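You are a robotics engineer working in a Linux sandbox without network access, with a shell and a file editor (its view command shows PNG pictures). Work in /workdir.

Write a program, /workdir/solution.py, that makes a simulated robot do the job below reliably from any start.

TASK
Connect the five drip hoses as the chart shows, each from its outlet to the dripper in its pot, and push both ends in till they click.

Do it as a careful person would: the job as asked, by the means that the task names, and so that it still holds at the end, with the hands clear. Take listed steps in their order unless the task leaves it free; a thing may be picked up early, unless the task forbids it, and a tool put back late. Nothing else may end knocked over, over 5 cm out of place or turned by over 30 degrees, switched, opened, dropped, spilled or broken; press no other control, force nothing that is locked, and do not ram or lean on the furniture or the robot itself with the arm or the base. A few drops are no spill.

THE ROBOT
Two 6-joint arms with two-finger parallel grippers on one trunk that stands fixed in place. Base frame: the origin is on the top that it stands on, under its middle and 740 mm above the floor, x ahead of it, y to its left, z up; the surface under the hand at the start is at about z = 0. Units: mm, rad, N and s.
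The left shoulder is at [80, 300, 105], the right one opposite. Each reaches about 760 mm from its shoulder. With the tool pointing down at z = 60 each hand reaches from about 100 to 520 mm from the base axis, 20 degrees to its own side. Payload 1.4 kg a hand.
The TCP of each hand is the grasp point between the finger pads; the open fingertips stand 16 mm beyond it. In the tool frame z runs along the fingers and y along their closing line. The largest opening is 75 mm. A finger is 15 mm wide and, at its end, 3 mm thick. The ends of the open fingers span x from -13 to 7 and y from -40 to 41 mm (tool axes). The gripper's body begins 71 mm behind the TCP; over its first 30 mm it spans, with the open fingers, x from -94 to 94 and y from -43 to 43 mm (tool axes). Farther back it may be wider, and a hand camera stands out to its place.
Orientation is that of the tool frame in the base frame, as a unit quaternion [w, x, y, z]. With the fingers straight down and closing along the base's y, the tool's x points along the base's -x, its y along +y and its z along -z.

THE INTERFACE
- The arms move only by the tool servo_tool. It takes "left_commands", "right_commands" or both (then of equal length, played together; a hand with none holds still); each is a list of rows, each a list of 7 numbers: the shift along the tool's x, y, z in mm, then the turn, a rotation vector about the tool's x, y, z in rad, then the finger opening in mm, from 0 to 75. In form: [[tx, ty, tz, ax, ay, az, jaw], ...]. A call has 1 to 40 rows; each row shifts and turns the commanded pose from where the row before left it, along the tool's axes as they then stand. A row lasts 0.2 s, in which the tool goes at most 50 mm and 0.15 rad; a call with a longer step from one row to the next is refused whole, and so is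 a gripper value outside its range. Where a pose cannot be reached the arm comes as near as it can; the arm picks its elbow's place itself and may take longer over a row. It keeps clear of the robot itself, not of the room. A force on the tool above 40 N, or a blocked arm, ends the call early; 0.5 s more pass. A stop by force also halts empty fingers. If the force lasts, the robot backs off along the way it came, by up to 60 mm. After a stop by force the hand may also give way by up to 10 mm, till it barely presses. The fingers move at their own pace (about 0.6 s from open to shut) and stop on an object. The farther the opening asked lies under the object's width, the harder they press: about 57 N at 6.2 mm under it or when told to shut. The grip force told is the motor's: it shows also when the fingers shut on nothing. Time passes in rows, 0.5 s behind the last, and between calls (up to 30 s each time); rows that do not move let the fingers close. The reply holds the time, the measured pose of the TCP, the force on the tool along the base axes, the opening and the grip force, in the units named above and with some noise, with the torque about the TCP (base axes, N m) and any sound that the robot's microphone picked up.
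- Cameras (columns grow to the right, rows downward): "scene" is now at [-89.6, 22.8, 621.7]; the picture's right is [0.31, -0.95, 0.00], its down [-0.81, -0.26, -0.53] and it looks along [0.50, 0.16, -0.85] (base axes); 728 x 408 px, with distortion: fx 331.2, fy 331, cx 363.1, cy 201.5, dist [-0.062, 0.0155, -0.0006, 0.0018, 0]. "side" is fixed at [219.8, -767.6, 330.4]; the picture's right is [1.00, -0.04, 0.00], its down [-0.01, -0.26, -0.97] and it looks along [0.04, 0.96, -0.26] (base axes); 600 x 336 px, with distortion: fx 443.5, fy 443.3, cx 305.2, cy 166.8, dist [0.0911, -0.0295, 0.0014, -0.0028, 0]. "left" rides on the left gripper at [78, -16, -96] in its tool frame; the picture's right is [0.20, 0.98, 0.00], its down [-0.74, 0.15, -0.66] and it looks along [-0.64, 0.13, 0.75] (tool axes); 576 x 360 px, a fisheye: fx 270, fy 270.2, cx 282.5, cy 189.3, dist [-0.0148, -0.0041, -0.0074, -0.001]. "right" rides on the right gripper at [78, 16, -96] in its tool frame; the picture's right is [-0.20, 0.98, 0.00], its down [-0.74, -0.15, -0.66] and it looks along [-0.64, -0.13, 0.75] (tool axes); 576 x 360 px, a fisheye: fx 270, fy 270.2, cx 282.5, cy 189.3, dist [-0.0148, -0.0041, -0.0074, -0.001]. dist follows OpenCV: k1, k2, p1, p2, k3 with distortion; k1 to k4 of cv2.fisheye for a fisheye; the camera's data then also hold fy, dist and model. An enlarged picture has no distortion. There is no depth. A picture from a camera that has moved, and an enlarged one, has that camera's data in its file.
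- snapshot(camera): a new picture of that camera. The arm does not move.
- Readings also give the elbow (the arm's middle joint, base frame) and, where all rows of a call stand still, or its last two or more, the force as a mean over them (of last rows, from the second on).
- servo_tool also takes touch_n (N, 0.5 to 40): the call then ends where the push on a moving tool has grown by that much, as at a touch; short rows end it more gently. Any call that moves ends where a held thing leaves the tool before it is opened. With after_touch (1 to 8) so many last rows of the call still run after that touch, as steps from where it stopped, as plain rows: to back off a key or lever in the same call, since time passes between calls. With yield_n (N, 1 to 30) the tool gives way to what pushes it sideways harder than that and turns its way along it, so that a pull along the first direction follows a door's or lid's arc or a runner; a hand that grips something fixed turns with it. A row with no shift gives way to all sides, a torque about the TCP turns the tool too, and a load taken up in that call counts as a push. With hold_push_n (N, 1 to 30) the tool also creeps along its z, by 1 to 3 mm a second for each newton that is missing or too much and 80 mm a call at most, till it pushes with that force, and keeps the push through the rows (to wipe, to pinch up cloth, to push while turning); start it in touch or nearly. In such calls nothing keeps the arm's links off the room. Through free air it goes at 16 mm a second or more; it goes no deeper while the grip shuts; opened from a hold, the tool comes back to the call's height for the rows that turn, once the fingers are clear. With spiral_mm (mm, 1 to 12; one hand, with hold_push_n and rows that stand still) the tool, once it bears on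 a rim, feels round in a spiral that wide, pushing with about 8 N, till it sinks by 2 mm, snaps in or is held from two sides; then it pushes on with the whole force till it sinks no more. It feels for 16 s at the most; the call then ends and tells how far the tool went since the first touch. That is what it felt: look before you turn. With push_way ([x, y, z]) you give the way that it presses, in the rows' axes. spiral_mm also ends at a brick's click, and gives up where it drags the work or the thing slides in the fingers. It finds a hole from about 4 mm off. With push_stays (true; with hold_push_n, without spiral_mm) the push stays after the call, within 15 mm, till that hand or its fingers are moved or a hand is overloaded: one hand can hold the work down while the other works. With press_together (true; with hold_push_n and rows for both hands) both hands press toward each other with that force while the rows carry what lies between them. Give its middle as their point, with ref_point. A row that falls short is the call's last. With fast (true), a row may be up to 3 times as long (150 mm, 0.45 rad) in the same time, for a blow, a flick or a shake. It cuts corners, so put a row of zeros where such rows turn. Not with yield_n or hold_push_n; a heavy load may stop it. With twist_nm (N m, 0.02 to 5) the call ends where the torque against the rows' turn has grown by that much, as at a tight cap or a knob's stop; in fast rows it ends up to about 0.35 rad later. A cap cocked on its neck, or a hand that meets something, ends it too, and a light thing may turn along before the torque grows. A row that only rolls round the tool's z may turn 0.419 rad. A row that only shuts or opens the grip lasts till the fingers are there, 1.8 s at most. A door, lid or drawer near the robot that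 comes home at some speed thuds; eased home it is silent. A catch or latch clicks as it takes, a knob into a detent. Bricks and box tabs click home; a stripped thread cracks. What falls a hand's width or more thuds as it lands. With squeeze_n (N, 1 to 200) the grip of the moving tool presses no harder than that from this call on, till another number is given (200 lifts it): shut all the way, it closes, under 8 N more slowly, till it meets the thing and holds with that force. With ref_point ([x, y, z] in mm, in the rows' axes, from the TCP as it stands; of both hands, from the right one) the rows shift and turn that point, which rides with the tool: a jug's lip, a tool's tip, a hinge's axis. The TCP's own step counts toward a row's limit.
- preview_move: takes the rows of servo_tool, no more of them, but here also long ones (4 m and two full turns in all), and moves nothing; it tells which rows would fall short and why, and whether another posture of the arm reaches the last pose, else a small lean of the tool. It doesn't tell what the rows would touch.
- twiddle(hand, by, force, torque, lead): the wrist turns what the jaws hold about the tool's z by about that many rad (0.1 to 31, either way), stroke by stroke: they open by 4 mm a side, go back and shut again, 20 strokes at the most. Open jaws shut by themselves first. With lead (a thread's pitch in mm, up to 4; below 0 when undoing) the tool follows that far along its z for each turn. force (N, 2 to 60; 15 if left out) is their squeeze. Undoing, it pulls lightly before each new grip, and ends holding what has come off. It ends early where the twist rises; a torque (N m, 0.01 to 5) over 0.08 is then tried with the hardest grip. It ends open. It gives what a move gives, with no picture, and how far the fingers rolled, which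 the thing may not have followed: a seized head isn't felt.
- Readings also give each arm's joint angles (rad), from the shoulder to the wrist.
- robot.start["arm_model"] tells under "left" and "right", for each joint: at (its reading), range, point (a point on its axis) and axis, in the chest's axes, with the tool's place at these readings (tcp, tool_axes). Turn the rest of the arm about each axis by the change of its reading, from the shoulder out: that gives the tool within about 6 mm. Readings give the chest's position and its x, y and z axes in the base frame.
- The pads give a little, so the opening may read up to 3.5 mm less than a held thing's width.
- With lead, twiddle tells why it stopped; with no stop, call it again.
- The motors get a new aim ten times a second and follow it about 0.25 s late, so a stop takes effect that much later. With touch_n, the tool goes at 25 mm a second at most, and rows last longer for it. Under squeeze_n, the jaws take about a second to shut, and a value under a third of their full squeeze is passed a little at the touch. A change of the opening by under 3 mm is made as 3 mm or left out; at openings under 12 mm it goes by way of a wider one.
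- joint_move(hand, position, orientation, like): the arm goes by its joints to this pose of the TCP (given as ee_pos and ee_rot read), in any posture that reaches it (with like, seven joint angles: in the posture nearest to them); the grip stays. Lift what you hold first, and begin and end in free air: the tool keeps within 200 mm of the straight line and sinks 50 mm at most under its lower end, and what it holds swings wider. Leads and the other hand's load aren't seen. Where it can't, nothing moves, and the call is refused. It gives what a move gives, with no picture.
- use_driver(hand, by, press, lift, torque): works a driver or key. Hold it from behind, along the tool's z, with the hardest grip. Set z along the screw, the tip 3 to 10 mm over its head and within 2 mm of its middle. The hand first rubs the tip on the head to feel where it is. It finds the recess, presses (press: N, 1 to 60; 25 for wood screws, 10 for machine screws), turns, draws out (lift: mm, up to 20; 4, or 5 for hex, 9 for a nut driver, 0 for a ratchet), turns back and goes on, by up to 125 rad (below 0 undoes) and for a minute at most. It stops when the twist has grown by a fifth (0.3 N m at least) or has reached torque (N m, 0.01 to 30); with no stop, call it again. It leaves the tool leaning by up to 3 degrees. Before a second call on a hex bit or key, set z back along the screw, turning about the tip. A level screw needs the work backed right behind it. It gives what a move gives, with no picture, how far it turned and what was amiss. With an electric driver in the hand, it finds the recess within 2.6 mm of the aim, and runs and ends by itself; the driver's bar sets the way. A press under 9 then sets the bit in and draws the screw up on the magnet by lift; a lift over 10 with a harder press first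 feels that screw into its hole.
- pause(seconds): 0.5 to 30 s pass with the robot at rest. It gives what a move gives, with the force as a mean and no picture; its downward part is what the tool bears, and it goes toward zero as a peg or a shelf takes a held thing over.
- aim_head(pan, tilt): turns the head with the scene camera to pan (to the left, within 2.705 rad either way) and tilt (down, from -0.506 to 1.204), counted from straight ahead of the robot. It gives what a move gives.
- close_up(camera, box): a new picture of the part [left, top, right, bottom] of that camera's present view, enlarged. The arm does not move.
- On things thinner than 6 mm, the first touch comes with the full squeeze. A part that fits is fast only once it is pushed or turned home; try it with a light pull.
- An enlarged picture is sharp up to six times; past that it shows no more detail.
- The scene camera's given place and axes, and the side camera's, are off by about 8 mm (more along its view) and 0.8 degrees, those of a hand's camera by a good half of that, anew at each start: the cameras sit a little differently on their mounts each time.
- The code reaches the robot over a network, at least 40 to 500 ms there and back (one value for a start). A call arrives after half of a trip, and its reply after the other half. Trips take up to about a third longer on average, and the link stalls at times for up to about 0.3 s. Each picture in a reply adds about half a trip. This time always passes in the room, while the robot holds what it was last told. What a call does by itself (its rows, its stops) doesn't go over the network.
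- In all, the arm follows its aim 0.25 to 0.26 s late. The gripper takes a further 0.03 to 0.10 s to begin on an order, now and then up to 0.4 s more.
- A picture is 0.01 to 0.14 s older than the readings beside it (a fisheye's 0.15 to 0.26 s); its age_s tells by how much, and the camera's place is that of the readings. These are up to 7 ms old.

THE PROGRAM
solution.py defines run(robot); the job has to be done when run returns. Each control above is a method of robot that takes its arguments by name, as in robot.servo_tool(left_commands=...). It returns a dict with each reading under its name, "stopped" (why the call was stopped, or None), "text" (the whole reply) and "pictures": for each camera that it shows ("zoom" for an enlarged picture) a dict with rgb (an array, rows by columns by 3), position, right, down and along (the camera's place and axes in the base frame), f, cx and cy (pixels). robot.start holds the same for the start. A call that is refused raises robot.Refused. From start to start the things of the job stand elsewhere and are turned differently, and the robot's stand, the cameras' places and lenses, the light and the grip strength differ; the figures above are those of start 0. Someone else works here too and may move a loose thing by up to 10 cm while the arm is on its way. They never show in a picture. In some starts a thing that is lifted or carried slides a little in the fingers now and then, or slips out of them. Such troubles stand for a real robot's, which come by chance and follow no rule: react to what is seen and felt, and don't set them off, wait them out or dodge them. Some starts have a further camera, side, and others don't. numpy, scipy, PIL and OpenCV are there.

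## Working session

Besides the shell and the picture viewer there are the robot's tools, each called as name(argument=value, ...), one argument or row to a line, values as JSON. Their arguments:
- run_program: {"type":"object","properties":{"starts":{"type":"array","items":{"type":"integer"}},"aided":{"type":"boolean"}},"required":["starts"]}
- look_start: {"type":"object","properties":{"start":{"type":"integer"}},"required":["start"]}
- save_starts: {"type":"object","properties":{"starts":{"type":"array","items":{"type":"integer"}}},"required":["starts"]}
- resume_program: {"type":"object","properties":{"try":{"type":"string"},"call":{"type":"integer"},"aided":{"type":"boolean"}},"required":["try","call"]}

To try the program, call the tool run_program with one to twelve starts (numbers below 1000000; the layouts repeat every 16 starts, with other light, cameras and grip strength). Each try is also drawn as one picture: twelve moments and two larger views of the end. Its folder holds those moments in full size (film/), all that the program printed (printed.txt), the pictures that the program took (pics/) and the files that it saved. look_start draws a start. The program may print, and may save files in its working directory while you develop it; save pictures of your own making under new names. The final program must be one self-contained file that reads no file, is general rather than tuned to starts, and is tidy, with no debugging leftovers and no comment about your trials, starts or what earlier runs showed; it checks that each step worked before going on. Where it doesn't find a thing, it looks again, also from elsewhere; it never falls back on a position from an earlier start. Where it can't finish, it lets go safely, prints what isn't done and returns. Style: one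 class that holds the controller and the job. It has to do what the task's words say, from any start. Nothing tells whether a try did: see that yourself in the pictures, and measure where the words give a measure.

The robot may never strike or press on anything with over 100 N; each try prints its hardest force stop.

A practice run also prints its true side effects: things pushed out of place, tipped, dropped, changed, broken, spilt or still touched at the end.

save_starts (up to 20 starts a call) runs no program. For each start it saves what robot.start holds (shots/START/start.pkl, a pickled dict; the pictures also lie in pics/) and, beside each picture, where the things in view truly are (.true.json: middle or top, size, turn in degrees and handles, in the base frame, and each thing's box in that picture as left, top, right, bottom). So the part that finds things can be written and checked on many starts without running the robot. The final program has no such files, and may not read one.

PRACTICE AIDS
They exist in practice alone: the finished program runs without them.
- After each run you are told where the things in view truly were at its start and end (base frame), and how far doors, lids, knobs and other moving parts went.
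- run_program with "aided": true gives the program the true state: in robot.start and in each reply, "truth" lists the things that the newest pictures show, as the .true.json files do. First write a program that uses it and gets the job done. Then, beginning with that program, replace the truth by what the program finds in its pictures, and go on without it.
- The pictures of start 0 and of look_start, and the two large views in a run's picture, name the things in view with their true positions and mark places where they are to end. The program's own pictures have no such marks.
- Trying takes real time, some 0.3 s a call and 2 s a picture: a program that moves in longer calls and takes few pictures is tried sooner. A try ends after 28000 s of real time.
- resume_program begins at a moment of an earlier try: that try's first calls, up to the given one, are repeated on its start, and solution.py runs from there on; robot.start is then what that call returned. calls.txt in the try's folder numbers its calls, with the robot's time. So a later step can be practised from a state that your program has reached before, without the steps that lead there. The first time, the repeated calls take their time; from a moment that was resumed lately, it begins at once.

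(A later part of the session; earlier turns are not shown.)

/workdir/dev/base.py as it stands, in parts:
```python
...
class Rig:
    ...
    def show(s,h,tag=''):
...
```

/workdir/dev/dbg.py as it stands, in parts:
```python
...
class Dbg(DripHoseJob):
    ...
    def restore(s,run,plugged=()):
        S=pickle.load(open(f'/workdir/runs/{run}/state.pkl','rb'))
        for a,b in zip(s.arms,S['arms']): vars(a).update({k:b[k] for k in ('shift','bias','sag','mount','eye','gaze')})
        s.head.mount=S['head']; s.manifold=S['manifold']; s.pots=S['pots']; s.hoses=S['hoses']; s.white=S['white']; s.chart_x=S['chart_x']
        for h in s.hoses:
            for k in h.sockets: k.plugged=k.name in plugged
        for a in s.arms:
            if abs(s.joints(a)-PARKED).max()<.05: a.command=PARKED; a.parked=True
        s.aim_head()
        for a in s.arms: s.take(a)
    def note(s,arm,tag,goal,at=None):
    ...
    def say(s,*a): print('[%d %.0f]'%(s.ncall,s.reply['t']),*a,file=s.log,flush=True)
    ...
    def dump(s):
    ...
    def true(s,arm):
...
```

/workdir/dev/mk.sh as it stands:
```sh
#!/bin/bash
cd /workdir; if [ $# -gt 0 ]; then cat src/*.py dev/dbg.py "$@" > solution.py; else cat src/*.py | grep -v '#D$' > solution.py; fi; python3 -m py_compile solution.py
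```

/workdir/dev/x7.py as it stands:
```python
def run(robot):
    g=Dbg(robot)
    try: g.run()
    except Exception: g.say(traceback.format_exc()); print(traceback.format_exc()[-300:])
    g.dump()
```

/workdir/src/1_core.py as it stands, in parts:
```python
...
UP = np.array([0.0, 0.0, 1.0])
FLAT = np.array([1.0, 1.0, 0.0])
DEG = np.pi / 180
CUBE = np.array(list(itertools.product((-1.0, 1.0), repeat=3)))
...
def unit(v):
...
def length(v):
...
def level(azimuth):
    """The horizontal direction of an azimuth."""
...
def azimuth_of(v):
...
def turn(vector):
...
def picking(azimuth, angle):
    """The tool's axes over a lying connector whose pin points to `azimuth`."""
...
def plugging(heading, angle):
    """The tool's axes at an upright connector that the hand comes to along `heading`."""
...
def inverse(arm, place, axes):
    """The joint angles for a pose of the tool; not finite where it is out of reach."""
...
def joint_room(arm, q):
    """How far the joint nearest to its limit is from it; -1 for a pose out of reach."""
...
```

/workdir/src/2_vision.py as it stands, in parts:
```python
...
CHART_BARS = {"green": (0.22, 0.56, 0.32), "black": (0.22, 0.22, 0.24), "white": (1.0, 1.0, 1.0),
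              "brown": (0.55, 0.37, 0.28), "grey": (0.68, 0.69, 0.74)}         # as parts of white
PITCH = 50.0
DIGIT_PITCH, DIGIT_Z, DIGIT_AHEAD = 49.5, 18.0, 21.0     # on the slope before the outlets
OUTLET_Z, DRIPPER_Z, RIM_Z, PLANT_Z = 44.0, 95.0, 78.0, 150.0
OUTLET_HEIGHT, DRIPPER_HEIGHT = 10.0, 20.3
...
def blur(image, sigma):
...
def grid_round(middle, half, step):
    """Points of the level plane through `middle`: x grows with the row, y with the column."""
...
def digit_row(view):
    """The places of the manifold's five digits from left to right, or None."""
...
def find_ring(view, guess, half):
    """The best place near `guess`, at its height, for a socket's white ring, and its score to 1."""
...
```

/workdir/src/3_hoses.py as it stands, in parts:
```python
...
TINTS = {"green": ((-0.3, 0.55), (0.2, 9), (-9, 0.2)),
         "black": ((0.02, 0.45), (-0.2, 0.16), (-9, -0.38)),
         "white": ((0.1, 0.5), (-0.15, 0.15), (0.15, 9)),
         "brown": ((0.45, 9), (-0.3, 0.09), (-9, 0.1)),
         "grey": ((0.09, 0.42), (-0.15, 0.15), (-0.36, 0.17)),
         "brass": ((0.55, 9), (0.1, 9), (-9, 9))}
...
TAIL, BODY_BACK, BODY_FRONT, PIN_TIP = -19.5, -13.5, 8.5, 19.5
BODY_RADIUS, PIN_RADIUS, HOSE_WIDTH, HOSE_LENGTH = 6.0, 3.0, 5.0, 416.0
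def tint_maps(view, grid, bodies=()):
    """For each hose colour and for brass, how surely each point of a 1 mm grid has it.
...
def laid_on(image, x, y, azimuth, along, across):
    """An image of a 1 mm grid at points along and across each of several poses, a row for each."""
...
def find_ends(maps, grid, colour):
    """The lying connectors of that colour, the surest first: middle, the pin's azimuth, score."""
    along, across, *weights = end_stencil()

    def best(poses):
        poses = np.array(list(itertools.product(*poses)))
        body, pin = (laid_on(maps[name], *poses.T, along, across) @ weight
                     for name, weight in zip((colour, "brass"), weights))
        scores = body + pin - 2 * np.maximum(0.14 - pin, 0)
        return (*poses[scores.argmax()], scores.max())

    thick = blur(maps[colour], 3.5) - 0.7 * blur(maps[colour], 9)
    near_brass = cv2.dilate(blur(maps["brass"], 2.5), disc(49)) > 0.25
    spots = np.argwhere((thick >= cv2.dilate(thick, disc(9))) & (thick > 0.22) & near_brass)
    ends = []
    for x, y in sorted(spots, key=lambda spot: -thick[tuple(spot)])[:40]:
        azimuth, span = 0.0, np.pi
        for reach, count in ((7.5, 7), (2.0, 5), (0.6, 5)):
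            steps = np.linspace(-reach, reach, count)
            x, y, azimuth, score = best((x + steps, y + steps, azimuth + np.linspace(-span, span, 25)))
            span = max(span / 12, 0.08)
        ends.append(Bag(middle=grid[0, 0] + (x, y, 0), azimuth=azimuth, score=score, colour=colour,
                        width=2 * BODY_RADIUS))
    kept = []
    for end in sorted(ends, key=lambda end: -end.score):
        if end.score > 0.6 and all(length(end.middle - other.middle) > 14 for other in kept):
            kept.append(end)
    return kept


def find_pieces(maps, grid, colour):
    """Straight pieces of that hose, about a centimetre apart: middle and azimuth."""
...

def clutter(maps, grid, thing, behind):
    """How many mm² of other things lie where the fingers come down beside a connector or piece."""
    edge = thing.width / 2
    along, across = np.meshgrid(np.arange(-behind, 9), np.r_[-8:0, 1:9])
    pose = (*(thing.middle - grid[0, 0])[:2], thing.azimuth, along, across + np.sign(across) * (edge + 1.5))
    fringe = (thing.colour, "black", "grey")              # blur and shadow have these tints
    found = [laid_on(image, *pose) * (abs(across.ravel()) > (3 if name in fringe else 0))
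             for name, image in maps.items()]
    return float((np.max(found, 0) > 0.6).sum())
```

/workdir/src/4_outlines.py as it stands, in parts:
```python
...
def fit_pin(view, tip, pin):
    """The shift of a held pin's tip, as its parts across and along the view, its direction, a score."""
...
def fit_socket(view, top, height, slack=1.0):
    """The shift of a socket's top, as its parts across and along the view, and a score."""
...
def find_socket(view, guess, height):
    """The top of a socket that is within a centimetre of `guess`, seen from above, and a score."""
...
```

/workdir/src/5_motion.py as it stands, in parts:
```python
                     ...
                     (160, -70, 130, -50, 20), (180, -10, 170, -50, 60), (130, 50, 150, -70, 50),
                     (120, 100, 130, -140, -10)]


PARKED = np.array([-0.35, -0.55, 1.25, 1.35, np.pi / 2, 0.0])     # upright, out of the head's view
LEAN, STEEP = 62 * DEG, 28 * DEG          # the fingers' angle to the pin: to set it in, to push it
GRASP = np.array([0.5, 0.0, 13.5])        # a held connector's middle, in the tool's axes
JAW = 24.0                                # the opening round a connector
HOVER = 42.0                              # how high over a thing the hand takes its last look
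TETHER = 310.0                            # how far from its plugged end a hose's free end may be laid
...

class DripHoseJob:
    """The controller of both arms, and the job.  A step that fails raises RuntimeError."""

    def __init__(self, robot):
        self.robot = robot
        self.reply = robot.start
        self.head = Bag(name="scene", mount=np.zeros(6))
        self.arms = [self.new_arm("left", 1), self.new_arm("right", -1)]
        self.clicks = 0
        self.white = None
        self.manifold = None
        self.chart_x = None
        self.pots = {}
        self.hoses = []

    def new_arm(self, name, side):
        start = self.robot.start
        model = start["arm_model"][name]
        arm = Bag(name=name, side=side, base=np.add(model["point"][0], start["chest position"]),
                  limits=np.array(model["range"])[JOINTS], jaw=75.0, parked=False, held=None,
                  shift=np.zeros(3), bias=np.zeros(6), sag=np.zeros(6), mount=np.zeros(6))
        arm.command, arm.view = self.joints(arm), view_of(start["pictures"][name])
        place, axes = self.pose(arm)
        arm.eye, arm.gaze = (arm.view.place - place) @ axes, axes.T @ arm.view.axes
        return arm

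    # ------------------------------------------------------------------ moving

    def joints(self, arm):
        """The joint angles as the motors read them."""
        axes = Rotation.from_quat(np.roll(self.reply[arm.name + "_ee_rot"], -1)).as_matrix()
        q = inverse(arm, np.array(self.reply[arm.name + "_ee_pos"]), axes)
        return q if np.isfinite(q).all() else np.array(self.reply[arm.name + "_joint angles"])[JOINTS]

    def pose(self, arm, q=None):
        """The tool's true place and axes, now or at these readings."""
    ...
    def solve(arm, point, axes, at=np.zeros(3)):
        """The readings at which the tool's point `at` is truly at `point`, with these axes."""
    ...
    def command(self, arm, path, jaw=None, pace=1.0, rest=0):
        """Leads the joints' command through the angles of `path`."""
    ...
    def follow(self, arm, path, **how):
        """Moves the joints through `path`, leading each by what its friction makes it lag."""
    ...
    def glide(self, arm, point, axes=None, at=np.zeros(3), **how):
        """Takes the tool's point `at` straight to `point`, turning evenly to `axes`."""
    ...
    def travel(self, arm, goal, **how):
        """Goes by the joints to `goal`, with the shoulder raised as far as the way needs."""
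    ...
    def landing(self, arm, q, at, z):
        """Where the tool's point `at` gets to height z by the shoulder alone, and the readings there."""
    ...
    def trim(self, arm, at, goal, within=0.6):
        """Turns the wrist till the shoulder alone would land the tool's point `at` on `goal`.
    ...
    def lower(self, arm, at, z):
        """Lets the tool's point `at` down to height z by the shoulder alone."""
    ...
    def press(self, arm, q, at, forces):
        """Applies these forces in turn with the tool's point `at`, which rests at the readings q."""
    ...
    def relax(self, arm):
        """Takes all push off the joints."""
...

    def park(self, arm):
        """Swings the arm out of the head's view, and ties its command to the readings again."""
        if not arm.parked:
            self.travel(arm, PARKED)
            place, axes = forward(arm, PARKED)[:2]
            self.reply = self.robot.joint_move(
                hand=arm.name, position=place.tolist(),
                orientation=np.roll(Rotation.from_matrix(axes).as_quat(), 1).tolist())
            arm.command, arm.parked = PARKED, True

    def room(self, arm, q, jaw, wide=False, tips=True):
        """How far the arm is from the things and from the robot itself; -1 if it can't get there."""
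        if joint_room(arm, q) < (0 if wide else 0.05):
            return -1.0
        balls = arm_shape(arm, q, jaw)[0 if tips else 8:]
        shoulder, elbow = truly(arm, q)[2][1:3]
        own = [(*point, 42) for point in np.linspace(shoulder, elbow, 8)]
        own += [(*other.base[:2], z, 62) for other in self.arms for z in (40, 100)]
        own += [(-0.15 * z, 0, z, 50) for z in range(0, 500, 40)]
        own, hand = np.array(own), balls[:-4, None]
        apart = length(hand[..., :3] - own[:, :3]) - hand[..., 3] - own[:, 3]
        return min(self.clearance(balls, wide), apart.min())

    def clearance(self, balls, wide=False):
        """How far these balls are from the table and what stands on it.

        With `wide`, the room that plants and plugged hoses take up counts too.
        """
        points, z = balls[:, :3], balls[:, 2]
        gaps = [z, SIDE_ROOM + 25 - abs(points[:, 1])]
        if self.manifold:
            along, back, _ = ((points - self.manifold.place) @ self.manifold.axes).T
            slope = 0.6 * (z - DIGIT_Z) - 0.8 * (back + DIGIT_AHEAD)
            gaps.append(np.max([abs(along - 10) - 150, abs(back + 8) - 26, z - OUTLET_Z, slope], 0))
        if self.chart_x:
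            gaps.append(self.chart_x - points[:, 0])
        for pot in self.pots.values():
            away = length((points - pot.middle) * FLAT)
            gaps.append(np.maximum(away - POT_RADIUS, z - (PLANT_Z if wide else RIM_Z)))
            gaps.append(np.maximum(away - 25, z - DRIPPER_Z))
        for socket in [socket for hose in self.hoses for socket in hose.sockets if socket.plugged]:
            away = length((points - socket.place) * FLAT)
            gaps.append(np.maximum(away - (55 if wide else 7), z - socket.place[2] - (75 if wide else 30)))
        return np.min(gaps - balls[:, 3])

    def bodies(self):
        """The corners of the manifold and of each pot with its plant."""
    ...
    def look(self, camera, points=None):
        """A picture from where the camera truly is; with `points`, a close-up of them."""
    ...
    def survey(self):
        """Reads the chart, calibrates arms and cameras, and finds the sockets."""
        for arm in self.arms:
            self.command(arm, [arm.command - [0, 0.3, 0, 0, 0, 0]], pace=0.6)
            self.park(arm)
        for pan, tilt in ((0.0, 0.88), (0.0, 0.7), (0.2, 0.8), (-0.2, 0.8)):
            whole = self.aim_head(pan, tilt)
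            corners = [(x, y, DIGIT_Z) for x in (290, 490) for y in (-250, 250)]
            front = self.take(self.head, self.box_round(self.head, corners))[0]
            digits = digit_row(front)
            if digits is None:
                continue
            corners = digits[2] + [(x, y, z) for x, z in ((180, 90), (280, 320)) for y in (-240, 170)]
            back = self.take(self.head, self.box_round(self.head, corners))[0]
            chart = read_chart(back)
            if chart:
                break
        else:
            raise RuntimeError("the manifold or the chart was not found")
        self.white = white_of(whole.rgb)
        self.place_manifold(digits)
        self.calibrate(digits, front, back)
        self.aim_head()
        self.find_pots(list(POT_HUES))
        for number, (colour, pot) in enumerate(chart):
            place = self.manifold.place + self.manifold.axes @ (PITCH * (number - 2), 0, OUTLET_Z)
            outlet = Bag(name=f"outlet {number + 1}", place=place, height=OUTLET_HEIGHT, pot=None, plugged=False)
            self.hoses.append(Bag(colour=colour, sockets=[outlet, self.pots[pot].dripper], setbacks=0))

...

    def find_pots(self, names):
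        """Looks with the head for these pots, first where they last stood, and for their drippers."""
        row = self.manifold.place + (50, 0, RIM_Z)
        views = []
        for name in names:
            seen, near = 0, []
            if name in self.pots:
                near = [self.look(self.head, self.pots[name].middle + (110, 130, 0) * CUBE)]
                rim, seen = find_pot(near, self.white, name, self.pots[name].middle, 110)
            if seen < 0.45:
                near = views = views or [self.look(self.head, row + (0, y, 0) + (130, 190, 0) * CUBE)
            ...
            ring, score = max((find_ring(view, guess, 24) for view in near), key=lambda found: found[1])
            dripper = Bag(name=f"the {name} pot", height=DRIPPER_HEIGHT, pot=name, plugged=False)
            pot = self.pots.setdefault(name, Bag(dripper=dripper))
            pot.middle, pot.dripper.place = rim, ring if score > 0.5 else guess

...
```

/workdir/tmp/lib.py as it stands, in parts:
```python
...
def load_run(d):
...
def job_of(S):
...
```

```bash
cd /workdir
cp -r src src_031
cat > src/6_job.py <<'E'
    def scan(self, closely=False):
        """Maps the table with the head, or also with the hands, and finds the connectors on it."""
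        for arm in self.arms:
            self.park(arm)
        self.find_manifold()
        grids = [grid_round(np.array([270, 245.5 * side, BODY_RADIUS]), (230, 245), 1.0)
                 for side in (-1, 1)]
        views = [self.look(self.head, [(x, side * y, 0) for x in (40, 480) for y in (-20, 470)])
                 for side in (-1, 1)]
        halves = [tint_maps(view, grid, self.bodies()) for view, grid in zip(views, grids)]
        self.grid = np.hstack(grids)
        self.maps = {name: np.hstack([half[name] for half in halves]) for name in TINTS}
        layers = [self.maps, *(self.overfly() if closely else ())]
        for hose in self.hoses:
            found = []
            for maps in layers:
                for end in find_ends(maps, self.grid, hose.colour):
                    end.hemmed = (clutter(maps, self.grid, end, 22) > 30
                                  or any(length(end.middle - place) < 12 for place in hose.missed))
                    found += [end] * bool(end.score > 0.74)
            found = distinct(found)
            if len(found) > len(unplugged(hose)):
                self.check_sockets(hose.sockets)
            hose.ends = found[:len(unplugged(hose))]
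            self.say(hose.colour, [(*np.int32(e.middle[:2]).tolist(), round(e.azimuth / DEG), round(float(e.score), 2), int(clutter(self.maps, self.grid, e, 22))) for e in found])  #D

    def overfly(self):
        """Maps of the table as the hand cameras see it from above."""
        for arm in self.arms:
            for x, y, heading in SEARCH_POSES:
                q = inverse(arm, np.array([x, arm.side * y, 150.0]), plugging(arm.side * heading * DEG, -0.3))
                if self.room(arm, q, 75, wide=True) > 10:
                    self.travel(arm, q, jaw=75, rest=1)
                    yield tint_maps(self.look(arm), self.grid, self.bodies())
            self.park(arm)

    def check_sockets(self, sockets):
        """Takes a socket for empty again if the head sees the ring round its hole."""
        for socket in sockets:
            if socket.plugged:
                view = self.look(self.head, socket.place + 50 * CUBE)
                self.say('ring', socket.name, '%.2f' % find_ring(view, socket.place, 8)[1])  #D
                if find_ring(view, socket.place, 8)[1] > 0.7:
                    print(f"The hose has come out of {socket.name}.")
                    socket.plugged = socket.taken = False

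    # ------------------------------------------------------------------ choosing the next step

    def can_take(self, arm, middle, azimuth, angle, margin=2.0):
        """Whether the hand has room to take, at this angle to it, what lies there."""
        return all(self.room(arm, self.solve(arm, middle + rise * UP, picking(azimuth, angle), GRASP),
                             JAW, tips=False) > margin for rise in (0, HOVER))

    def best_heading(self, arm, socket):
        """The heading along which this arm best plugs into the socket, or None."""
        others = [other.place for other in self.sockets() if other.taken and other is not socket]
        costs = {}
        for heading in np.arange(-70, 71, 10) * DEG:
            poses = [self.solve(arm, socket.place + (PIN_TIP + gap) * UP, plugging(heading, angle), GRASP)
                     for gap, angle in ((45, LEAN), (-7, LEAN), (-7, STEEP))]
            if min(joint_room(arm, q) for q in poses) < 0.08:
                continue
            room = min(self.room(arm, q, 12, tips=False, without=socket) for q in poses)
            sight = socket.place - np.outer(np.arange(20, 160, 5), level(heading))
            beside = min((length((sight - place) * FLAT).min() for place in others), default=30)
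            failures = sum(name == arm.name and abs(heading - tried) < 0.3 for name, tried in socket.failed)
            if room > 2:
                costs[heading] = (abs(heading + arm.side * 0.2) + 0.08 * max(10 - room, 0)
                                  + 0.04 * max(22 - beside, 0) + 0.5 * failures)
        return min(costs, key=costs.get, default=None)

    def pluggers(self, hose):
        """Each arm that can plug into an open socket of this hose, with the socket and a heading."""
        ways = [(arm, socket, self.best_heading(arm, socket))
                for arm in self.arms for socket in unplugged(hose)]
        return [way for way in ways if way[2] is not None]

    def next_plug(self, hemmed=False):
        """The best step that plugs an end in as things lie, or None."""
        options = []
        for hose in self.hoses:
            ways = self.pluggers(hose)
            takes = [(None, *way) for way in ways if way[1].taken]
            takes = takes or [(end, *way) for end in hose.ends for way in ways
                              if self.can_take(way[0], end.middle, end.azimuth, LEAN)]
            for end, arm, socket, heading in takes:
                if end and end.hemmed and not hemmed and hose.draws < 3:
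                    continue
                cost = (2 * hose.setbacks + sum(name == arm.name for name, _ in socket.failed)
                        + max(length((socket.place - arm.base) * FLAT) - 420, 0) / 100)
                if end and len(unplugged(hose)) == 2:
                    drag = max((length(other.middle - socket.place) - 340
                                for other in hose.ends if other is not end), default=100)
                    follows = [other for other, _, second, _ in takes
                               if other is not end and second is not socket]
                    cost += (1.5 + 1.5 * bool(socket.pot) + 2 * (not follows) + max(drag, 0) / 200
                             + any(other.hemmed for other in follows) - end.middle[0] / 1000)
                options.append(Bag(cost=cost, hose=hose, arm=arm, act=self.plug,
                                   end=end, socket=socket, heading=heading))
        return min(options, key=lambda option: option.cost, default=None)

    def loose_hoses(self):
        """The hoses with an end that is in no socket, those with the fewest setbacks first."""
        hoses = [hose for hose in self.hoses if unplugged(hose)
                 and not any(socket.taken for socket in unplugged(hose))]
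        return sorted(hoses, key=lambda hose: hose.setbacks + len(unplugged(hose)) / 3)

    def grips(self, thing):
        """Each arm that can take this from straight above, with how its hand is turned to it."""
        return [(arm, flip) for arm in self.arms for flip in (0, np.pi)
                if self.can_take(arm, thing.middle, thing.azimuth + flip, np.pi / 2)]

    def free_space(self, hose, places, azimuths):
        """How far from other hoses the ends of this one would lie in these poses."""
        litter = np.max([self.maps[name] for name in CHART_BARS if name != hose.colour], 0)
        free = cv2.distanceTransform(np.uint8(blur(litter, 1.5) < 0.5), cv2.DIST_L2, 5)
        return laid_on(free, *(places - self.grid[0, 0]).T[:2], azimuths, [10, -10, -30], [0] * 3).min(1)

    def spots(self, hose, end):
        """Places and azimuths to lay this connector at, the best first."""
        fixed = [socket.place for socket in hose.sockets if socket.plugged]
        others = [other.middle for other in hose.ends if other is not end]
        root = (fixed + others + [end.middle - HOSE_LENGTH * level(end.azimuth)])[0] * FLAT
        places = np.repeat(self.grid[70:340:15, 110:-110:15].reshape(-1, 3), 5, 0)
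        bends = np.resize([0, -0.4, 0.4, -0.8, 0.8], len(places))
        azimuths, span = azimuth_of((places - root).T) + bends, length(places - root)
        costs = (length(places - end.middle) / 150 + 2 * abs(bends)
                 + 0.2 * np.maximum(32 - self.free_space(hose, places, azimuths), 0)
                 + abs(span - (TETHER - 25 if fixed else HOSE_LENGTH)) / 60)
        usable = [i for i in np.argsort(costs) if span[i] < TETHER or not fixed]
        return [(places[i], azimuths[i]) for i in usable[:500]]

    def next_move(self):
        """A step that lays a connector where it can be taken for plugging, or None."""
        for hose in self.loose_hoses():
            arms = [arm for arm in self.arms if any(way[0] is arm for way in self.pluggers(hose))]
            for end in hose.ends:
                grips = [] if end.hemmed and hose.draws < 3 else self.grips(end)
                for place, azimuth in self.spots(hose, end) if grips else ():
                    if not any(all(self.can_take(arm, place, azimuth + off, LEAN, 7)
                                   for off in (0, -0.3, 0.3)) for arm in arms):
                        continue
                    for arm, flip in grips:
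                        if self.can_take(arm, place, azimuth + flip, np.pi / 2, 10):
                            return Bag(hose=hose, arm=arm, act=self.move, thing=end, flip=flip,
                                       place=place, azimuth=azimuth)
        return None

    def next_draw(self):
        """A step that draws a hidden or hemmed-in end into the open by its hose, or None."""
        for hose in self.loose_hoses():
            fixed = [socket.place for socket in hose.sockets if socket.plugged]
            pieces = find_pieces(self.maps, self.grid, hose.colour)
            roots = fixed or [thing.middle for thing in hose.ends or pieces]
            for piece in traced(pieces, roots[hose.draws % len(roots)])[::-1] if pieces else ():
                if (clutter(self.maps, self.grid, piece, 9) > 8
                        or any(length(piece.middle - end.middle) < 35 for end in hose.ends)
                        or any(length(piece.middle - place) < 20 for place in hose.missed)):
                    continue
                beyond = np.clip(HOSE_LENGTH - piece.run, 50, 150)
                end = piece.middle + beyond * level(piece.azimuth)
                places = self.grid[90:250:15, 290:-290:15].reshape(-1, 3)
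                trailing = azimuth_of((end - places).T)
                free = self.free_space(hose, places + beyond * level(trailing), trailing)
                costs = abs(length(places - end) - beyond - 120) / 30 + 0.15 * np.maximum(30 - free, 0)
                usable = [i for i in np.argsort(costs) if length(places[i] - end) > beyond + 40
                          and all(length(places[i] - place) < piece.run for place in fixed)]
                grips = self.grips(piece)
                for i, (arm, flip) in itertools.product(usable[:60], grips):
                    if self.can_take(arm, places[i], trailing[i] + flip, np.pi / 2, 10):
                        return Bag(hose=hose, arm=arm, act=self.move, thing=piece, flip=flip,
                                   place=places[i], azimuth=trailing[i])
        return None

    # ------------------------------------------------------------------ picking up and laying down

    def take_up(self, arm, hose, thing, angle, flip=0.0):
        """Takes a lying connector or piece of hose, with the fingers at this angle to it."""
        finder = find_pieces if thing.width == HOSE_WIDTH else find_ends
        hose.missed.append(thing.middle)
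        for _ in range(3):
            axes = picking(thing.azimuth + flip, angle)
            self.travel(arm, self.solve(arm, thing.middle + HOVER * UP, axes, GRASP), jaw=JAW, rest=1)
            grid = grid_round(thing.middle, 60, 1.0)
            self.tag = 'pick'  #D
            found = finder(tint_maps(self.look(arm), grid, self.bodies()), grid, hose.colour)
            if not found:
                raise RuntimeError("it is not where it was seen")
            last, thing = thing, min(found, key=lambda other: length(other.middle - thing.middle))
            if finder is find_pieces:
                thing.azimuth += np.pi * (np.cos(thing.azimuth - last.azimuth) < 0)
            self.say('seen', thing.middle - last.middle, '%.1f %.2f' % ((thing.azimuth - last.azimuth) / DEG, thing.score))  #D
            if not self.can_take(arm, thing.middle, thing.azimuth + flip, angle, 0):
                raise RuntimeError("there is no room to take it")
            if length(thing.middle - last.middle) < 10 and np.cos(thing.azimuth - last.azimuth) > 0.98:
                break
        axes = picking(thing.azimuth + flip, angle)
        arm.way_out = [50 * UP]
        self.glide(arm, thing.middle + 14 * UP, axes, GRASP, pace=0.5)
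        self.trim(arm, GRASP, thing.middle, 1.2)
        self.lower(arm, GRASP, 1.0 if angle == LEAN else -2.5)
        self.note(arm, 'down', thing.middle)  #D
        width = self.grip(arm, 0)
        self.note(arm, 'shut', thing.middle)  #D
        if not thing.width - 2.5 < width < thing.width + (0.6 if angle == LEAN else 2.5):
            raise RuntimeError("it was not taken cleanly")
        arm.held = Bag(place=thing.middle, axes=axes, width=width)
        self.back_off(arm)
        self.check_grip(arm)
        hose.missed.pop()

    def check_grip(self, arm):
        if self.reply[arm.name + "_grip_width"] < arm.held.width - 2.5:
            arm.held = None
            raise RuntimeError(f"it slipped out of the {arm.name} hand")

    def lay_down(self, arm, place, axes, approach=np.zeros(3)):
        """Lays what the hand holds on the table, coming from `approach` off the place."""
        self.travel(arm, self.solve(arm, place + approach + 35 * UP, axes, GRASP), pace=0.7)
        arm.way_out = [60 * UP]
        self.glide(arm, place + 12 * UP, axes, GRASP, pace=0.6)
        self.lower(arm, GRASP, BODY_RADIUS - 1)
        arm.held = None
        self.grip(arm, JAW)

    def move(self, step):
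        """Lays a connector or piece elsewhere, the last stretch so that what trails lies straight."""
        arm, azimuth, is_piece = step.arm, step.azimuth + step.flip, step.thing.width == HOSE_WIDTH
        step.hose.setbacks += 0.3
        step.hose.draws += is_piece
        self.take_up(arm, step.hose, step.thing, np.pi / 2, step.flip)
        approach = level(step.azimuth) * (40 if is_piece else -50)
        if not self.can_take(arm, step.place + approach, azimuth, np.pi / 2):
            approach = np.zeros(3)
        self.lay_down(arm, step.place, picking(azimuth, np.pi / 2), approach)

    # ------------------------------------------------------------------ plugging in

    def sight(self, arm, socket=None, first=False):
        """Finds the held pin anew in a close-up, and the socket that it is over.

        Distances along the view come from sizes and are less sure, so they are averaged.
        """
        self.check_grip(arm)
        held, (place, axes) = arm.held, self.pose(arm)
        tip, pin = place + axes @ held.tip, axes @ held.pin
        corners = [tip - 4 * pin + 14 * CUBE]
        if socket:
            corners.append(socket.place - 7 * UP + (20 if first else 14) * CUBE)
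        view = self.look(arm, np.vstack(corners))
        across, along, pin, score = fit_pin(view, tip, pin)
        self.say('pin', across @ axes, along @ axes, '%.2f' % score)  #D
        if score < 0.33:
            raise RuntimeError("its pin is not to be seen in the fingers")
        slid = socket is None or length(across) > 0.8
        held.tip, held.pin = held.tip + (across + along * (1 if slid else 0.3)) @ axes, pin @ axes
        if socket:
            self.sight_socket(view, socket, first)

    def sight_socket(self, view, socket, first):
        """Corrects the socket's place by this close-up."""
        if first:
            place, score = find_socket(view, socket.place, socket.height)
        else:
            across, along, score = fit_socket(view, socket.place, socket.height)
            place = socket.place + across + 0.6 * along
        self.say('socket', place - socket.place, '%.2f' % score)  #D
        if score < 0.3:
            raise RuntimeError(f"{socket.name} is not to be seen")
        socket.place = place

    def set_in(self, arm, socket, heading):
        """Sets the held pin into the mouth of the socket, where it stands by itself."""
        held, axes, ahead = arm.held, plugging(heading, LEAN), level(heading)
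        held.pin = np.array([np.sin(LEAN), 0, np.cos(LEAN)])
        held.tip = GRASP + PIN_TIP * held.pin
        self.tag = 'hand'  #D
        self.sight(arm)
        self.tag = 'set'  #D
        self.travel(arm, self.solve(arm, socket.place + 70 * UP - 60 * ahead, axes, held.tip))
        self.check_grip(arm)
        arm.way_out = [25 * UP, 60 * UP - 90 * ahead]
        self.glide(arm, socket.place + 40 * UP, axes, held.tip, pace=0.6, rest=1)
        self.sight(arm, socket, first=True)
        for beyond in (-0.5, -0.5, -2.0, 1.0, -0.5, -3.5, 2.5, -0.5):
            self.glide(arm, socket.place + 10 * UP, axes, held.tip, pace=0.4, rest=1)
            for _ in range(3):
                self.sight(arm, socket)
                aim = socket.place + beyond * ahead
                miss = length(self.landing(arm, self.joints(arm), held.tip, aim[2])[0] - aim)
                self.trim(arm, held.tip, aim)
                if miss < 2.0:
                    break
            self.lower(arm, held.tip, socket.place[2] - 3)
            self.note(arm, 'lowered', socket.place, held.tip)  #D
            depth = self.work_in(arm, socket)
            if 1.2 < depth < 2.5:
                depth = self.work_in(arm, socket)
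            if depth > 1.9:
                socket.taken = True
                return
        raise RuntimeError(f"its pin did not go into {socket.name}")

    def work_in(self, arm, socket):
        """Circles on the socket, first lightly and then pressing; gives how deep the pin has sunk."""
        light = [size * level(i * np.pi / 4) - 3 * UP for i, size in enumerate(np.linspace(0.8, 1.8, 14))]
        firm = [1.5 * level(i * np.pi / 3) - 9 * UP for i in range(6)]
        self.press(arm, self.joints(arm), arm.held.tip, [*light, -6 * UP, *firm, -10 * UP, -10 * UP])
        self.relax(arm)
        place, axes = self.pose(arm)
        self.note(arm, 'worked', socket.place, arm.held.tip)  #D
        return (socket.place - place - axes @ arm.held.tip)[2]

    def come_to(self, arm, socket, heading):
        """Brings the open hand before a connector that stands in its socket."""
        place = socket.place + (PIN_TIP + 28) * UP - 45 * level(heading)
        axes = plugging(heading, STEEP)
        self.travel(arm, self.solve(arm, place + 40 * UP - 60 * level(heading), axes, GRASP), jaw=JAW + 6)
        self.glide(arm, place, axes, GRASP, pace=0.6, rest=1)
        self.tag = 'again'  #D
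        self.sight_socket(self.look(arm, socket.place - 5 * UP + 20 * CUBE), socket, True)

    def push_home(self, arm, socket, heading):
        """Grips the standing connector more from above, and pushes till it clicks.

        It leans a little as the hose pulls it and only goes home straight, so each push
        holds it at another lean.
        """
        ahead, clicks = level(heading), self.clicks
        self.glide(arm, socket.place + PIN_TIP * UP, plugging(heading, STEEP), GRASP, pace=0.6)
        self.note(arm, 'pivoted', socket.place + PIN_TIP * UP); self.tag = 'pivot'; self.look(arm, socket.place + 24 * CUBE); self.say('tilt', self.true(arm))  #D
        if self.grip(arm, 0) < 9:
            socket.taken = False
            raise RuntimeError(f"it did not stay in {socket.name}")
        place, axes = self.pose(arm)
        mouth = place + axes @ GRASP - PIN_TIP * UP
        at = (mouth - place) @ axes
        for force, back, aside in PUSHES:
            leaning = turn((aside * ahead - back * np.cross(UP, ahead)) * DEG) @ axes
            try:
                self.press(arm, self.solve(arm, mouth, leaning, at), at,
                           [-push * UP for push in (force, force, force, min(force, 18))])
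            except RuntimeError as trouble:
                print(f"Pushing into {socket.name}: {trouble}")
            self.note(arm, 'push %d %g %g %s' % (force, back, aside, self.true(arm)), mouth, at)  #D
            if self.clicks > clicks:
                return
            if self.reply[arm.name + "_grip_width"] < 9:
                socket.taken = False
                break
        raise RuntimeError(f"it did not click into {socket.name}")

    def plug(self, step):
        """Takes an end and sets it into its socket, unless it stands there, and clicks it in."""
        arm, socket, heading, clicks = step.arm, step.socket, step.heading, self.clicks
        if step.end:
            self.take_up(arm, step.hose, step.end, LEAN)
        socket.failed.append((arm.name, heading))
        if step.end:
            self.set_in(arm, socket, heading)
            arm.held = None
            self.grip(arm, JAW + 2)
        else:
            self.come_to(arm, socket, heading)
        arm.way_out = [28 * UP - 45 * level(heading), 70 * UP - 110 * level(heading)]
        if self.clicks == clicks:
            self.push_home(arm, socket, heading)
        socket.plugged = True

    def withdraw(self, arm):
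        """Leaves the work: lays back what the hand holds, opens, and backs away."""
        self.relax(arm)
        if arm.held and self.reply[arm.name + "_grip_width"] > arm.held.width - 2.5:
            self.back_off(arm)
            self.lay_down(arm, arm.held.place, arm.held.axes)
        arm.held = None
        self.grip(arm, JAW + 2)
        self.back_off(arm)

    # ------------------------------------------------------------------ the job

    def next_step(self):
        """Looks at the table and chooses what to do; None if nothing more can be done."""
        self.tag = 'table'  #D
        self.scan()
        step = self.next_plug()
        if step and step.socket.pot:
            self.find_pots([step.socket.pot])
            step = self.next_plug()
        step = step or self.next_move()
        if not step and any(len(hose.ends) < len(unplugged(hose)) for hose in self.hoses):
            self.tag = 'fly'  #D
            self.scan(closely=True)
            step = self.next_plug() or self.next_move()
        return step or self.next_draw() or self.next_plug(hemmed=True)

    def attempt(self, what, act, *arguments):
        """Does something that may fail, and tells whether it worked."""
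        try:
            act(*arguments)
            return True
        except (RuntimeError, self.robot.Refused) as trouble:
            print(f"{what}: {trouble}.")
            self.say('FAIL', what, trouble)  #D
            return False

    def connect_all(self):
        for _ in range(40):
            self.dump()  #D
            if all(socket.plugged for socket in self.sockets()):
                for arm in self.arms:
                    self.park(arm)
                self.tag = 'check'  #D
                self.check_sockets(self.sockets())
                if all(socket.plugged for socket in self.sockets()):
                    return
            step = self.next_step()
            if not step:
                return
            self.say('==', step.hose.colour, step.arm.name, *(('PLUG', step.socket.name, step.end and step.end.middle, round(step.heading / DEG)) if hasattr(step, 'socket') else ('MOVE', step.thing.middle, step.thing.width, step.place, round(step.azimuth / DEG))))  #D
            if not self.attempt(f"The {step.hose.colour} hose", step.act, step):
                step.hose.setbacks += 1
            if not any(self.attempt("Backing away", self.withdraw, step.arm) for _ in range(3)):
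                return

    def run(self):
        if self.attempt("Looking round", self.survey):
            self.attempt("Connecting", self.connect_all)
        for arm in self.arms:
            if not arm.parked:
                self.attempt("Letting go", self.withdraw, arm)
                self.attempt("Parking", self.park, arm)
        self.tag = 'end'; self.look(self.head, self.manifold.place + (60, 0, 70) + (130, 300, 70) * CUBE)  #D
        if not self.hoses:
            print("Not done: no hose is connected.")
        for hose in self.hoses:
            for socket in unplugged(hose):
                print(f"Not done: the {hose.colour} hose is not clicked into {socket.name}.")


def run(robot):
    DripHoseJob(robot).run()
E
python3 - <<'E'
import re
p='/workdir/src/5_motion.py'; s=open(p).read()
s=s.replace('''                     (120, 100, 130, -140, -10)]


PARKED''','''                     (120, 100, 130, -140, -10)]
# Poses from which a hand camera searches its side of the table: x, y and the heading in degrees.
SEARCH_POSES = [(270, 400, 30), (300, 220, -30), (250, 60, -60)]
# The pushes that are tried in turn: the force, and the lean backward and sideways in degrees.
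PUSHES = [(16, 0, 0), (25, 0.5, 0), (27, 3, 0), (27, 5.5, 0), (27, 8, 0), (30, 4, 0), (30, 1, 0),
          (30, -2, 0), (30, -1, 3), (30, 3, 3), (30, 6, 3), (30, 6, -3), (30, 3, -3), (30, -1, -3),
          (35, -3, 0), (35, 0, 0), (35, 3, 0), (35, 6, 0)]
PARKED''')
s=s.replace('''class DripHoseJob:''','''def new_socket(name, height, pot=None):
    """An outlet or dripper: `taken` while a connector stands in it, `plugged` once that has clicked."""
    return Bag(name=name, height=height, pot=pot, place=None, taken=False, plugged=False, failed=[])


def unplugged(hose):
    return [socket for socket in hose.sockets if not socket.plugged]


class DripHoseJob:''')
s=s.replace('''        self.hoses = []

''','''        self.hoses = []
        self.grid = self.maps = None

''',1)
s=s.replace('''jaw=75.0, parked=False, held=None,
''','''jaw=75.0, parked=False, held=None, way_out=[],
''')
s=s.replace('''    # ------------------------------------------------------------------ moving
''','''    def sockets(self):
        return [socket for hose in self.hoses for socket in hose.sockets]

    # ------------------------------------------------------------------ moving
''')
s=s.replace('''    def park(self, arm):''','''    def grip(self, arm, jaw):
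        """Opens or shuts the fingers where they are, and gives their opening."""
        self.command(arm, [arm.command], jaw=jaw, rest=2 if jaw else 4)
        return self.reply[arm.name + "_grip_width"]

    def back_off(self, arm):
        """Takes the hand out of the work along its way out, as far as the joints allow."""
        place, axes = self.pose(arm)
        corners, arm.way_out = [np.zeros(3), *arm.way_out], []
        path = [self.solve(arm, place + shift, axes) for first, last in zip(corners, corners[1:])
                for shift in np.linspace(first, last, 4)[1:]]
        path = list(itertools.takewhile(lambda q: joint_room(arm, q) > 0, path))
        if path:
            self.follow(arm, path, pace=0.6)

    def park(self, arm):''')
s=s.replace("def room(self, arm, q, jaw, wide=False, tips=True):","def room(self, arm, q, jaw, wide=False, tips=True, without=None):")
s=s.replace("self.clearance(balls, wide)","self.clearance(balls, wide, without)").replace("def clearance(self, balls, wide=False):","def clearance(self, balls, wide, without):")
s=s.replace('''How far these balls are from the table and what stands on it.
''','''How far these balls are from the table and what stands on it, `without` one socket's hose.
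''')
s=s.replace('''        for socket in [socket for hose in self.hoses for socket in hose.sockets if socket.plugged]:
            away = length((points - socket.place) * FLAT)
            gaps.append(np.maximum(away - (55 if wide else 7), z - socket.place[2] - (75 if wide else 30)))
''','''        radius, height = (55, 75) if wide else (7, 30)
        for socket in self.sockets():
            if socket.taken and socket is not without:
                away = length((points - socket.place) * FLAT)
                gaps.append(np.maximum(away - radius, z - socket.place[2] - height))
''')
a=s.index("        for number, (colour, pot) in enumerate(chart):"); b=s.index("    def find_pots")
s=s[:a]+'''        for outlet, (colour, pot) in zip(self.outlets, chart):
            self.hoses.append(Bag(colour=colour, sockets=[outlet, self.pots[pot].dripper],
                                  ends=[], missed=[], setbacks=0, draws=0))

    def place_manifold(self, digits):
        """Places the manifold and its outlets by its five digits."""
        along = unit((digits[4] - digits[0]) * FLAT)
        back = np.cross(UP, along)
        self.manifold = Bag(place=digits.mean(0) * FLAT + DIGIT_AHEAD * back,
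                            axes=np.column_stack([along, back, UP]))
        for i, outlet in enumerate(self.outlets):
            outlet.place = self.manifold.place + PITCH * (i - 2) * along + OUTLET_Z * UP

    def find_manifold(self):
        """Looks with the head whether the manifold has been moved, as far as its digits show."""
        digits = digit_row(self.look(self.head, self.manifold.place + (110, 220, 0) * CUBE))
        self.say('digits', digits is not None and digits.mean(0) * FLAT + DIGIT_AHEAD * self.manifold.axes[:, 1] - self.manifold.place)  #D
        if digits is not None:
            expected = self.manifold.place + [(PITCH * i, -DIGIT_AHEAD, DIGIT_Z) for i in (-2, 2)] @ self.manifold.axes.T
            if length(digits[[0, 4]] - expected).max() > 6:
                self.place_manifold(digits)

'''+s[b:]
s=s.replace('''            dripper = Bag(name=f"the {name} pot", height=DRIPPER_HEIGHT, pot=name, plugged=False)
            pot = self.pots.setdefault(name, Bag(dripper=dripper))
''','''            pot = self.pots.setdefault(name, Bag(dripper=new_socket(f"the {name} pot", DRIPPER_HEIGHT, name)))
''')
s=s.replace('''        self.pots = {}
''','''        self.pots = {}
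        self.outlets = [new_socket(f"outlet {number}", OUTLET_HEIGHT) for number in range(1, 6)]
''')
open(p,'w').write(s)
p='/workdir/src/3_hoses.py'; s=open(p).read()
s=s.replace('''    kept = []
    for end in sorted(ends, key=lambda end: -end.score):
        if end.score > 0.6 and all(length(end.middle - other.middle) > 14 for other in kept):
            kept.append(end)
    return kept
''','''    return distinct([end for end in ends if end.score > 0.6])


def distinct(ends):
    """The surest first, without those that are the same connector again."""
    kept = []
    for end in sorted(ends, key=lambda end: -end.score):
        if all(length(end.middle - other.middle) > 14 for other in kept):
            kept.append(end)
    return kept
''')
s=s.replace('''def clutter(''','''def traced(pieces, start):
    """The pieces in their order along the hose from `start`, turned that way, each with its `run`."""
    chain, place, run = [], start, 0.0
    while pieces:
        piece = min(pieces, key=lambda piece: length(piece.middle - place))
        way = piece.middle - place
        if chain and length(way) > 80:
            break
        place, run = piece.middle, run + length(way)
        piece.azimuth, piece.run = piece.azimuth + np.pi * (level(piece.azimuth) @ way < 0), run
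        pieces = [other for other in pieces if length(other.middle - place) > 12]
        chain.append(piece)
    return chain


def clutter(''')
open(p,'w').write(s)
p='/workdir/dev/dbg.py'; s=open(p).read()
s=s.replace("            for k in h.sockets: k.plugged=k.name in plugged\n","""            h.missed=[]; h.draws=0; h.setbacks=0
            for k in h.sockets: k.plugged=k.taken=k.name in plugged; k.failed=[]
        s.outlets=[h.sockets[0] for h in s.hoses]
""")
open(p,'w').write(s)
E
cat > tmp/sum.sh <<'E'
#!/bin/bash
# short summary of runs matching $1
for r in /workdir/runs/$1*; do echo "## $(basename $r)"; python3 - $r/log.txt <<'P'
import sys,re
out='';n=t0='';ring=''
for l in open(sys.argv[1]):
    m=re.match(r'\[(\d+) (\d+)\] (.*)',l)
    if not m:
        if re.match(r'\s+File|\w+Error',l): out+='\n'+l.rstrip()[:150]
        continue
    n,t0=m[1],m[2]; t=re.sub(r' +',' ',m[3])
    if t.startswith('=='): out+='\n[%s] %s |'%(m[1],re.sub(r'\.\d* ?',' ',t[3:]).replace(' 6 ]',']').replace('PLUG ','').replace('the ','').replace(' pot','').replace('outlet ','o').replace('left','L').replace('right','R'))
    elif t.startswith('worked'): out+=' w'+re.findall(r'-?[\d.]+',t)[2]
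    elif t.startswith('tilt'): out+=' T'+''.join(re.findall(r'\((\d+),',t))
    elif t.startswith('push'): out+=' %s:%s'%(t.split()[1],''.join(re.findall(r'\((\d+),',t)))
    elif t.startswith('!!') and 'None snap' in t: out+=' SNAP'
    elif t.startswith('ring'): ring+=' '+t.split()[-1]
    elif t.startswith(('FAIL','!!','Trace','NOTE')): out+=' [%s] '%m[1]+t.replace('servo_tool stopped in row','row').replace('; the commanded pose is now the measured one','')[:110]
print(out[1:], '\nend',n,t0,'ring',ring)
P
done
E
dev/mk.sh dev/x7.py && python3 - <<'E'
exec(open('/workdir/tmp/lib.py').read())
S=load_run('runs/031_start109'); g=job_of(S)
for h in g.hoses:
    for k in h.sockets: k.taken=k.plugged
for arm in g.arms:
    for x,y,h in SEARCH_POSES:
        q=inverse(arm,np.array([x,arm.side*y,150.]),plugging(arm.side*h*DEG,-.3)); p,R=g.pose(arm,q)
        c=p+R@arm.eye; a=(R@arm.gaze)[:,2]
        print(arm.name,x,y,round(g.room(arm,q,75,wide=True)),c,c-a*c[2]/a[2])
E
```

```text
left 270 400 -1 [243.13 362.46 264.35] [317.55 451.26   0.  ]
left 300 220 -1 [257.26 228.24 263.88] [371.37 207.51   0.  ]
left 250 60 -1 [219.5   90.55 263.29] [307.5   16.18   0.  ]
right 270 400 -1 [ 236.1  -364.6   257.26] [ 325.31 -462.58    0.  ]
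right 300 220 -1 [ 252.64 -225.8   257.55] [ 382.2  -200.33    0.  ]
right 250 60 -1 [212.42 -84.64 256.68] [311.13   2.09   0.  ]
```

```bash
cd /workdir; python3 - <<'E'
exec(open('/workdir/tmp/lib.py').read())
S=load_run('runs/031_start109'); g=job_of(S)
for h in g.hoses:
    for k in h.sockets: k.taken=k.plugged
print(g.arms[0].limits.T)
for arm in g.arms:
    for x,y,z,h,th in [(260,400,120,-150,0),(260,400,120,-130,0),(260,390,120,180,0),(240,370,120,10,10),(220,170,120,-30,10),(260,150,120,-140,0),(250,200,130,130,0),(250,220,110,110,10)]:
        q=inverse(arm,np.array([x,arm.side*y,z*1.]),plugging(arm.side*h*DEG,th*DEG)); p,R=g.pose(arm,q)
        c=p+R@arm.eye; a=(R@arm.gaze)[:,2]
        print(arm.name,x,y,h,round(g.room(arm,q,75,wide=True)),q,c.round(),(c-a*c[2]/a[2]).round())
E
```

```text
[[-2.58 -1.54  0.03 -1.54  0.03 -2.06]
 [ 3.02  2.06  3.05  1.54  3.11  2.06]]
left 260 400 -150 -1 [-0.45 -0.36  2.14  1.36  1.57 -3.07] [321. 455. 213.] [182. 323.   0.]
left 260 400 -130 -1 [-0.37 -0.34  2.13  1.36  1.57 -2.64] [298. 471. 213.] [212. 300.   0.]
left 260 390 180 -1 [-0.52 -0.36  2.14  1.36  1.57  2.62] [341. 408. 214.] [157. 362.   0.]
left 240 370 10 36 [-0.36 -0.3   2.08  1.19  1.54 -0.18] [154. 335. 201.] [380. 420.   0.]
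left 220 170 -30 53 [ 0.67 -0.25  2.05  1.17  1.6   0.15] [135. 201. 201.] [361. 122.   0.]
left 260 150 -140 53 [ 0.82 -0.11  1.95  1.3   1.57 -1.62] [313. 215. 213.] [197.  66.   0.]
left 250 200 130 -1 [ 0.39 -0.38  2.11  1.41  1.57  2.66] [319. 153. 224.] [158. 269.   0.]
left 250 220 110 -1 [ 0.34 -0.26  2.09  1.42  1.7   2.27] [304. 139. 190.] [180. 338.   0.]
right 260 400 -150 -1 [-0.45 -0.36  2.14  1.36  1.57 -3.07] [ 322. -454.  224.] [ 188. -340.    0.]
right 260 400 -130 -1 [-0.37 -0.34  2.13  1.36  1.57 -2.64] [ 301. -471.  224.] [ 218. -315.    0.]
right 260 390 180 -1 [-0.52 -0.36  2.14  1.36  1.57  2.62] [ 340. -406.  222.] [ 162. -380.    0.]
right 240 370 10 24 [-0.36 -0.3   2.08  1.19  1.54 -0.18] [ 151. -340.  198.] [ 401. -433.    0.]
right 220 170 -30 54 [ 0.67 -0.25  2.05  1.17  1.6   0.15] [ 132. -197.  198.] [ 384. -104.    0.]
right 260 150 -140 31 [ 0.82 -0.11  1.95  1.3   1.57 -1.62] [ 311. -203.  220.] [203. -53.  -0.]
right 250 200 130 -1 [ 0.39 -0.38  2.11  1.41  1.57  2.66] [ 314. -143.  232.] [ 173. -267.   -0.]
right 250 220 110 -1 [ 0.34 -0.26  2.09  1.42  1.7   2.27] [ 299. -131.  194.] [ 195. -335.    0.]
```

```bash
cd /workdir; python3 - <<'E'
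p='/workdir/src/5_motion.py'; s=open(p).read()
s=s.replace("SEARCH_POSES = [(270, 400, 30), (300, 220, -30), (250, 60, -60)]","SEARCH_POSES = [(250, 360, 10), (240, 370, -80), (220, 170, -30), (260, 150, -140)]")
open(p,'w').write(s)
p='/workdir/src/6_job.py'; s=open(p).read()
s=s.replace("q = inverse(arm, np.array([x, arm.side * y, 150.0]), plugging(arm.side * heading * DEG, -0.3))","q = inverse(arm, np.array([x, arm.side * y, 120.0]), plugging(arm.side * heading * DEG, 0.1))")
open(p,'w').write(s)
E
dev/mk.sh dev/x7.py
```

```text
(no output)
```

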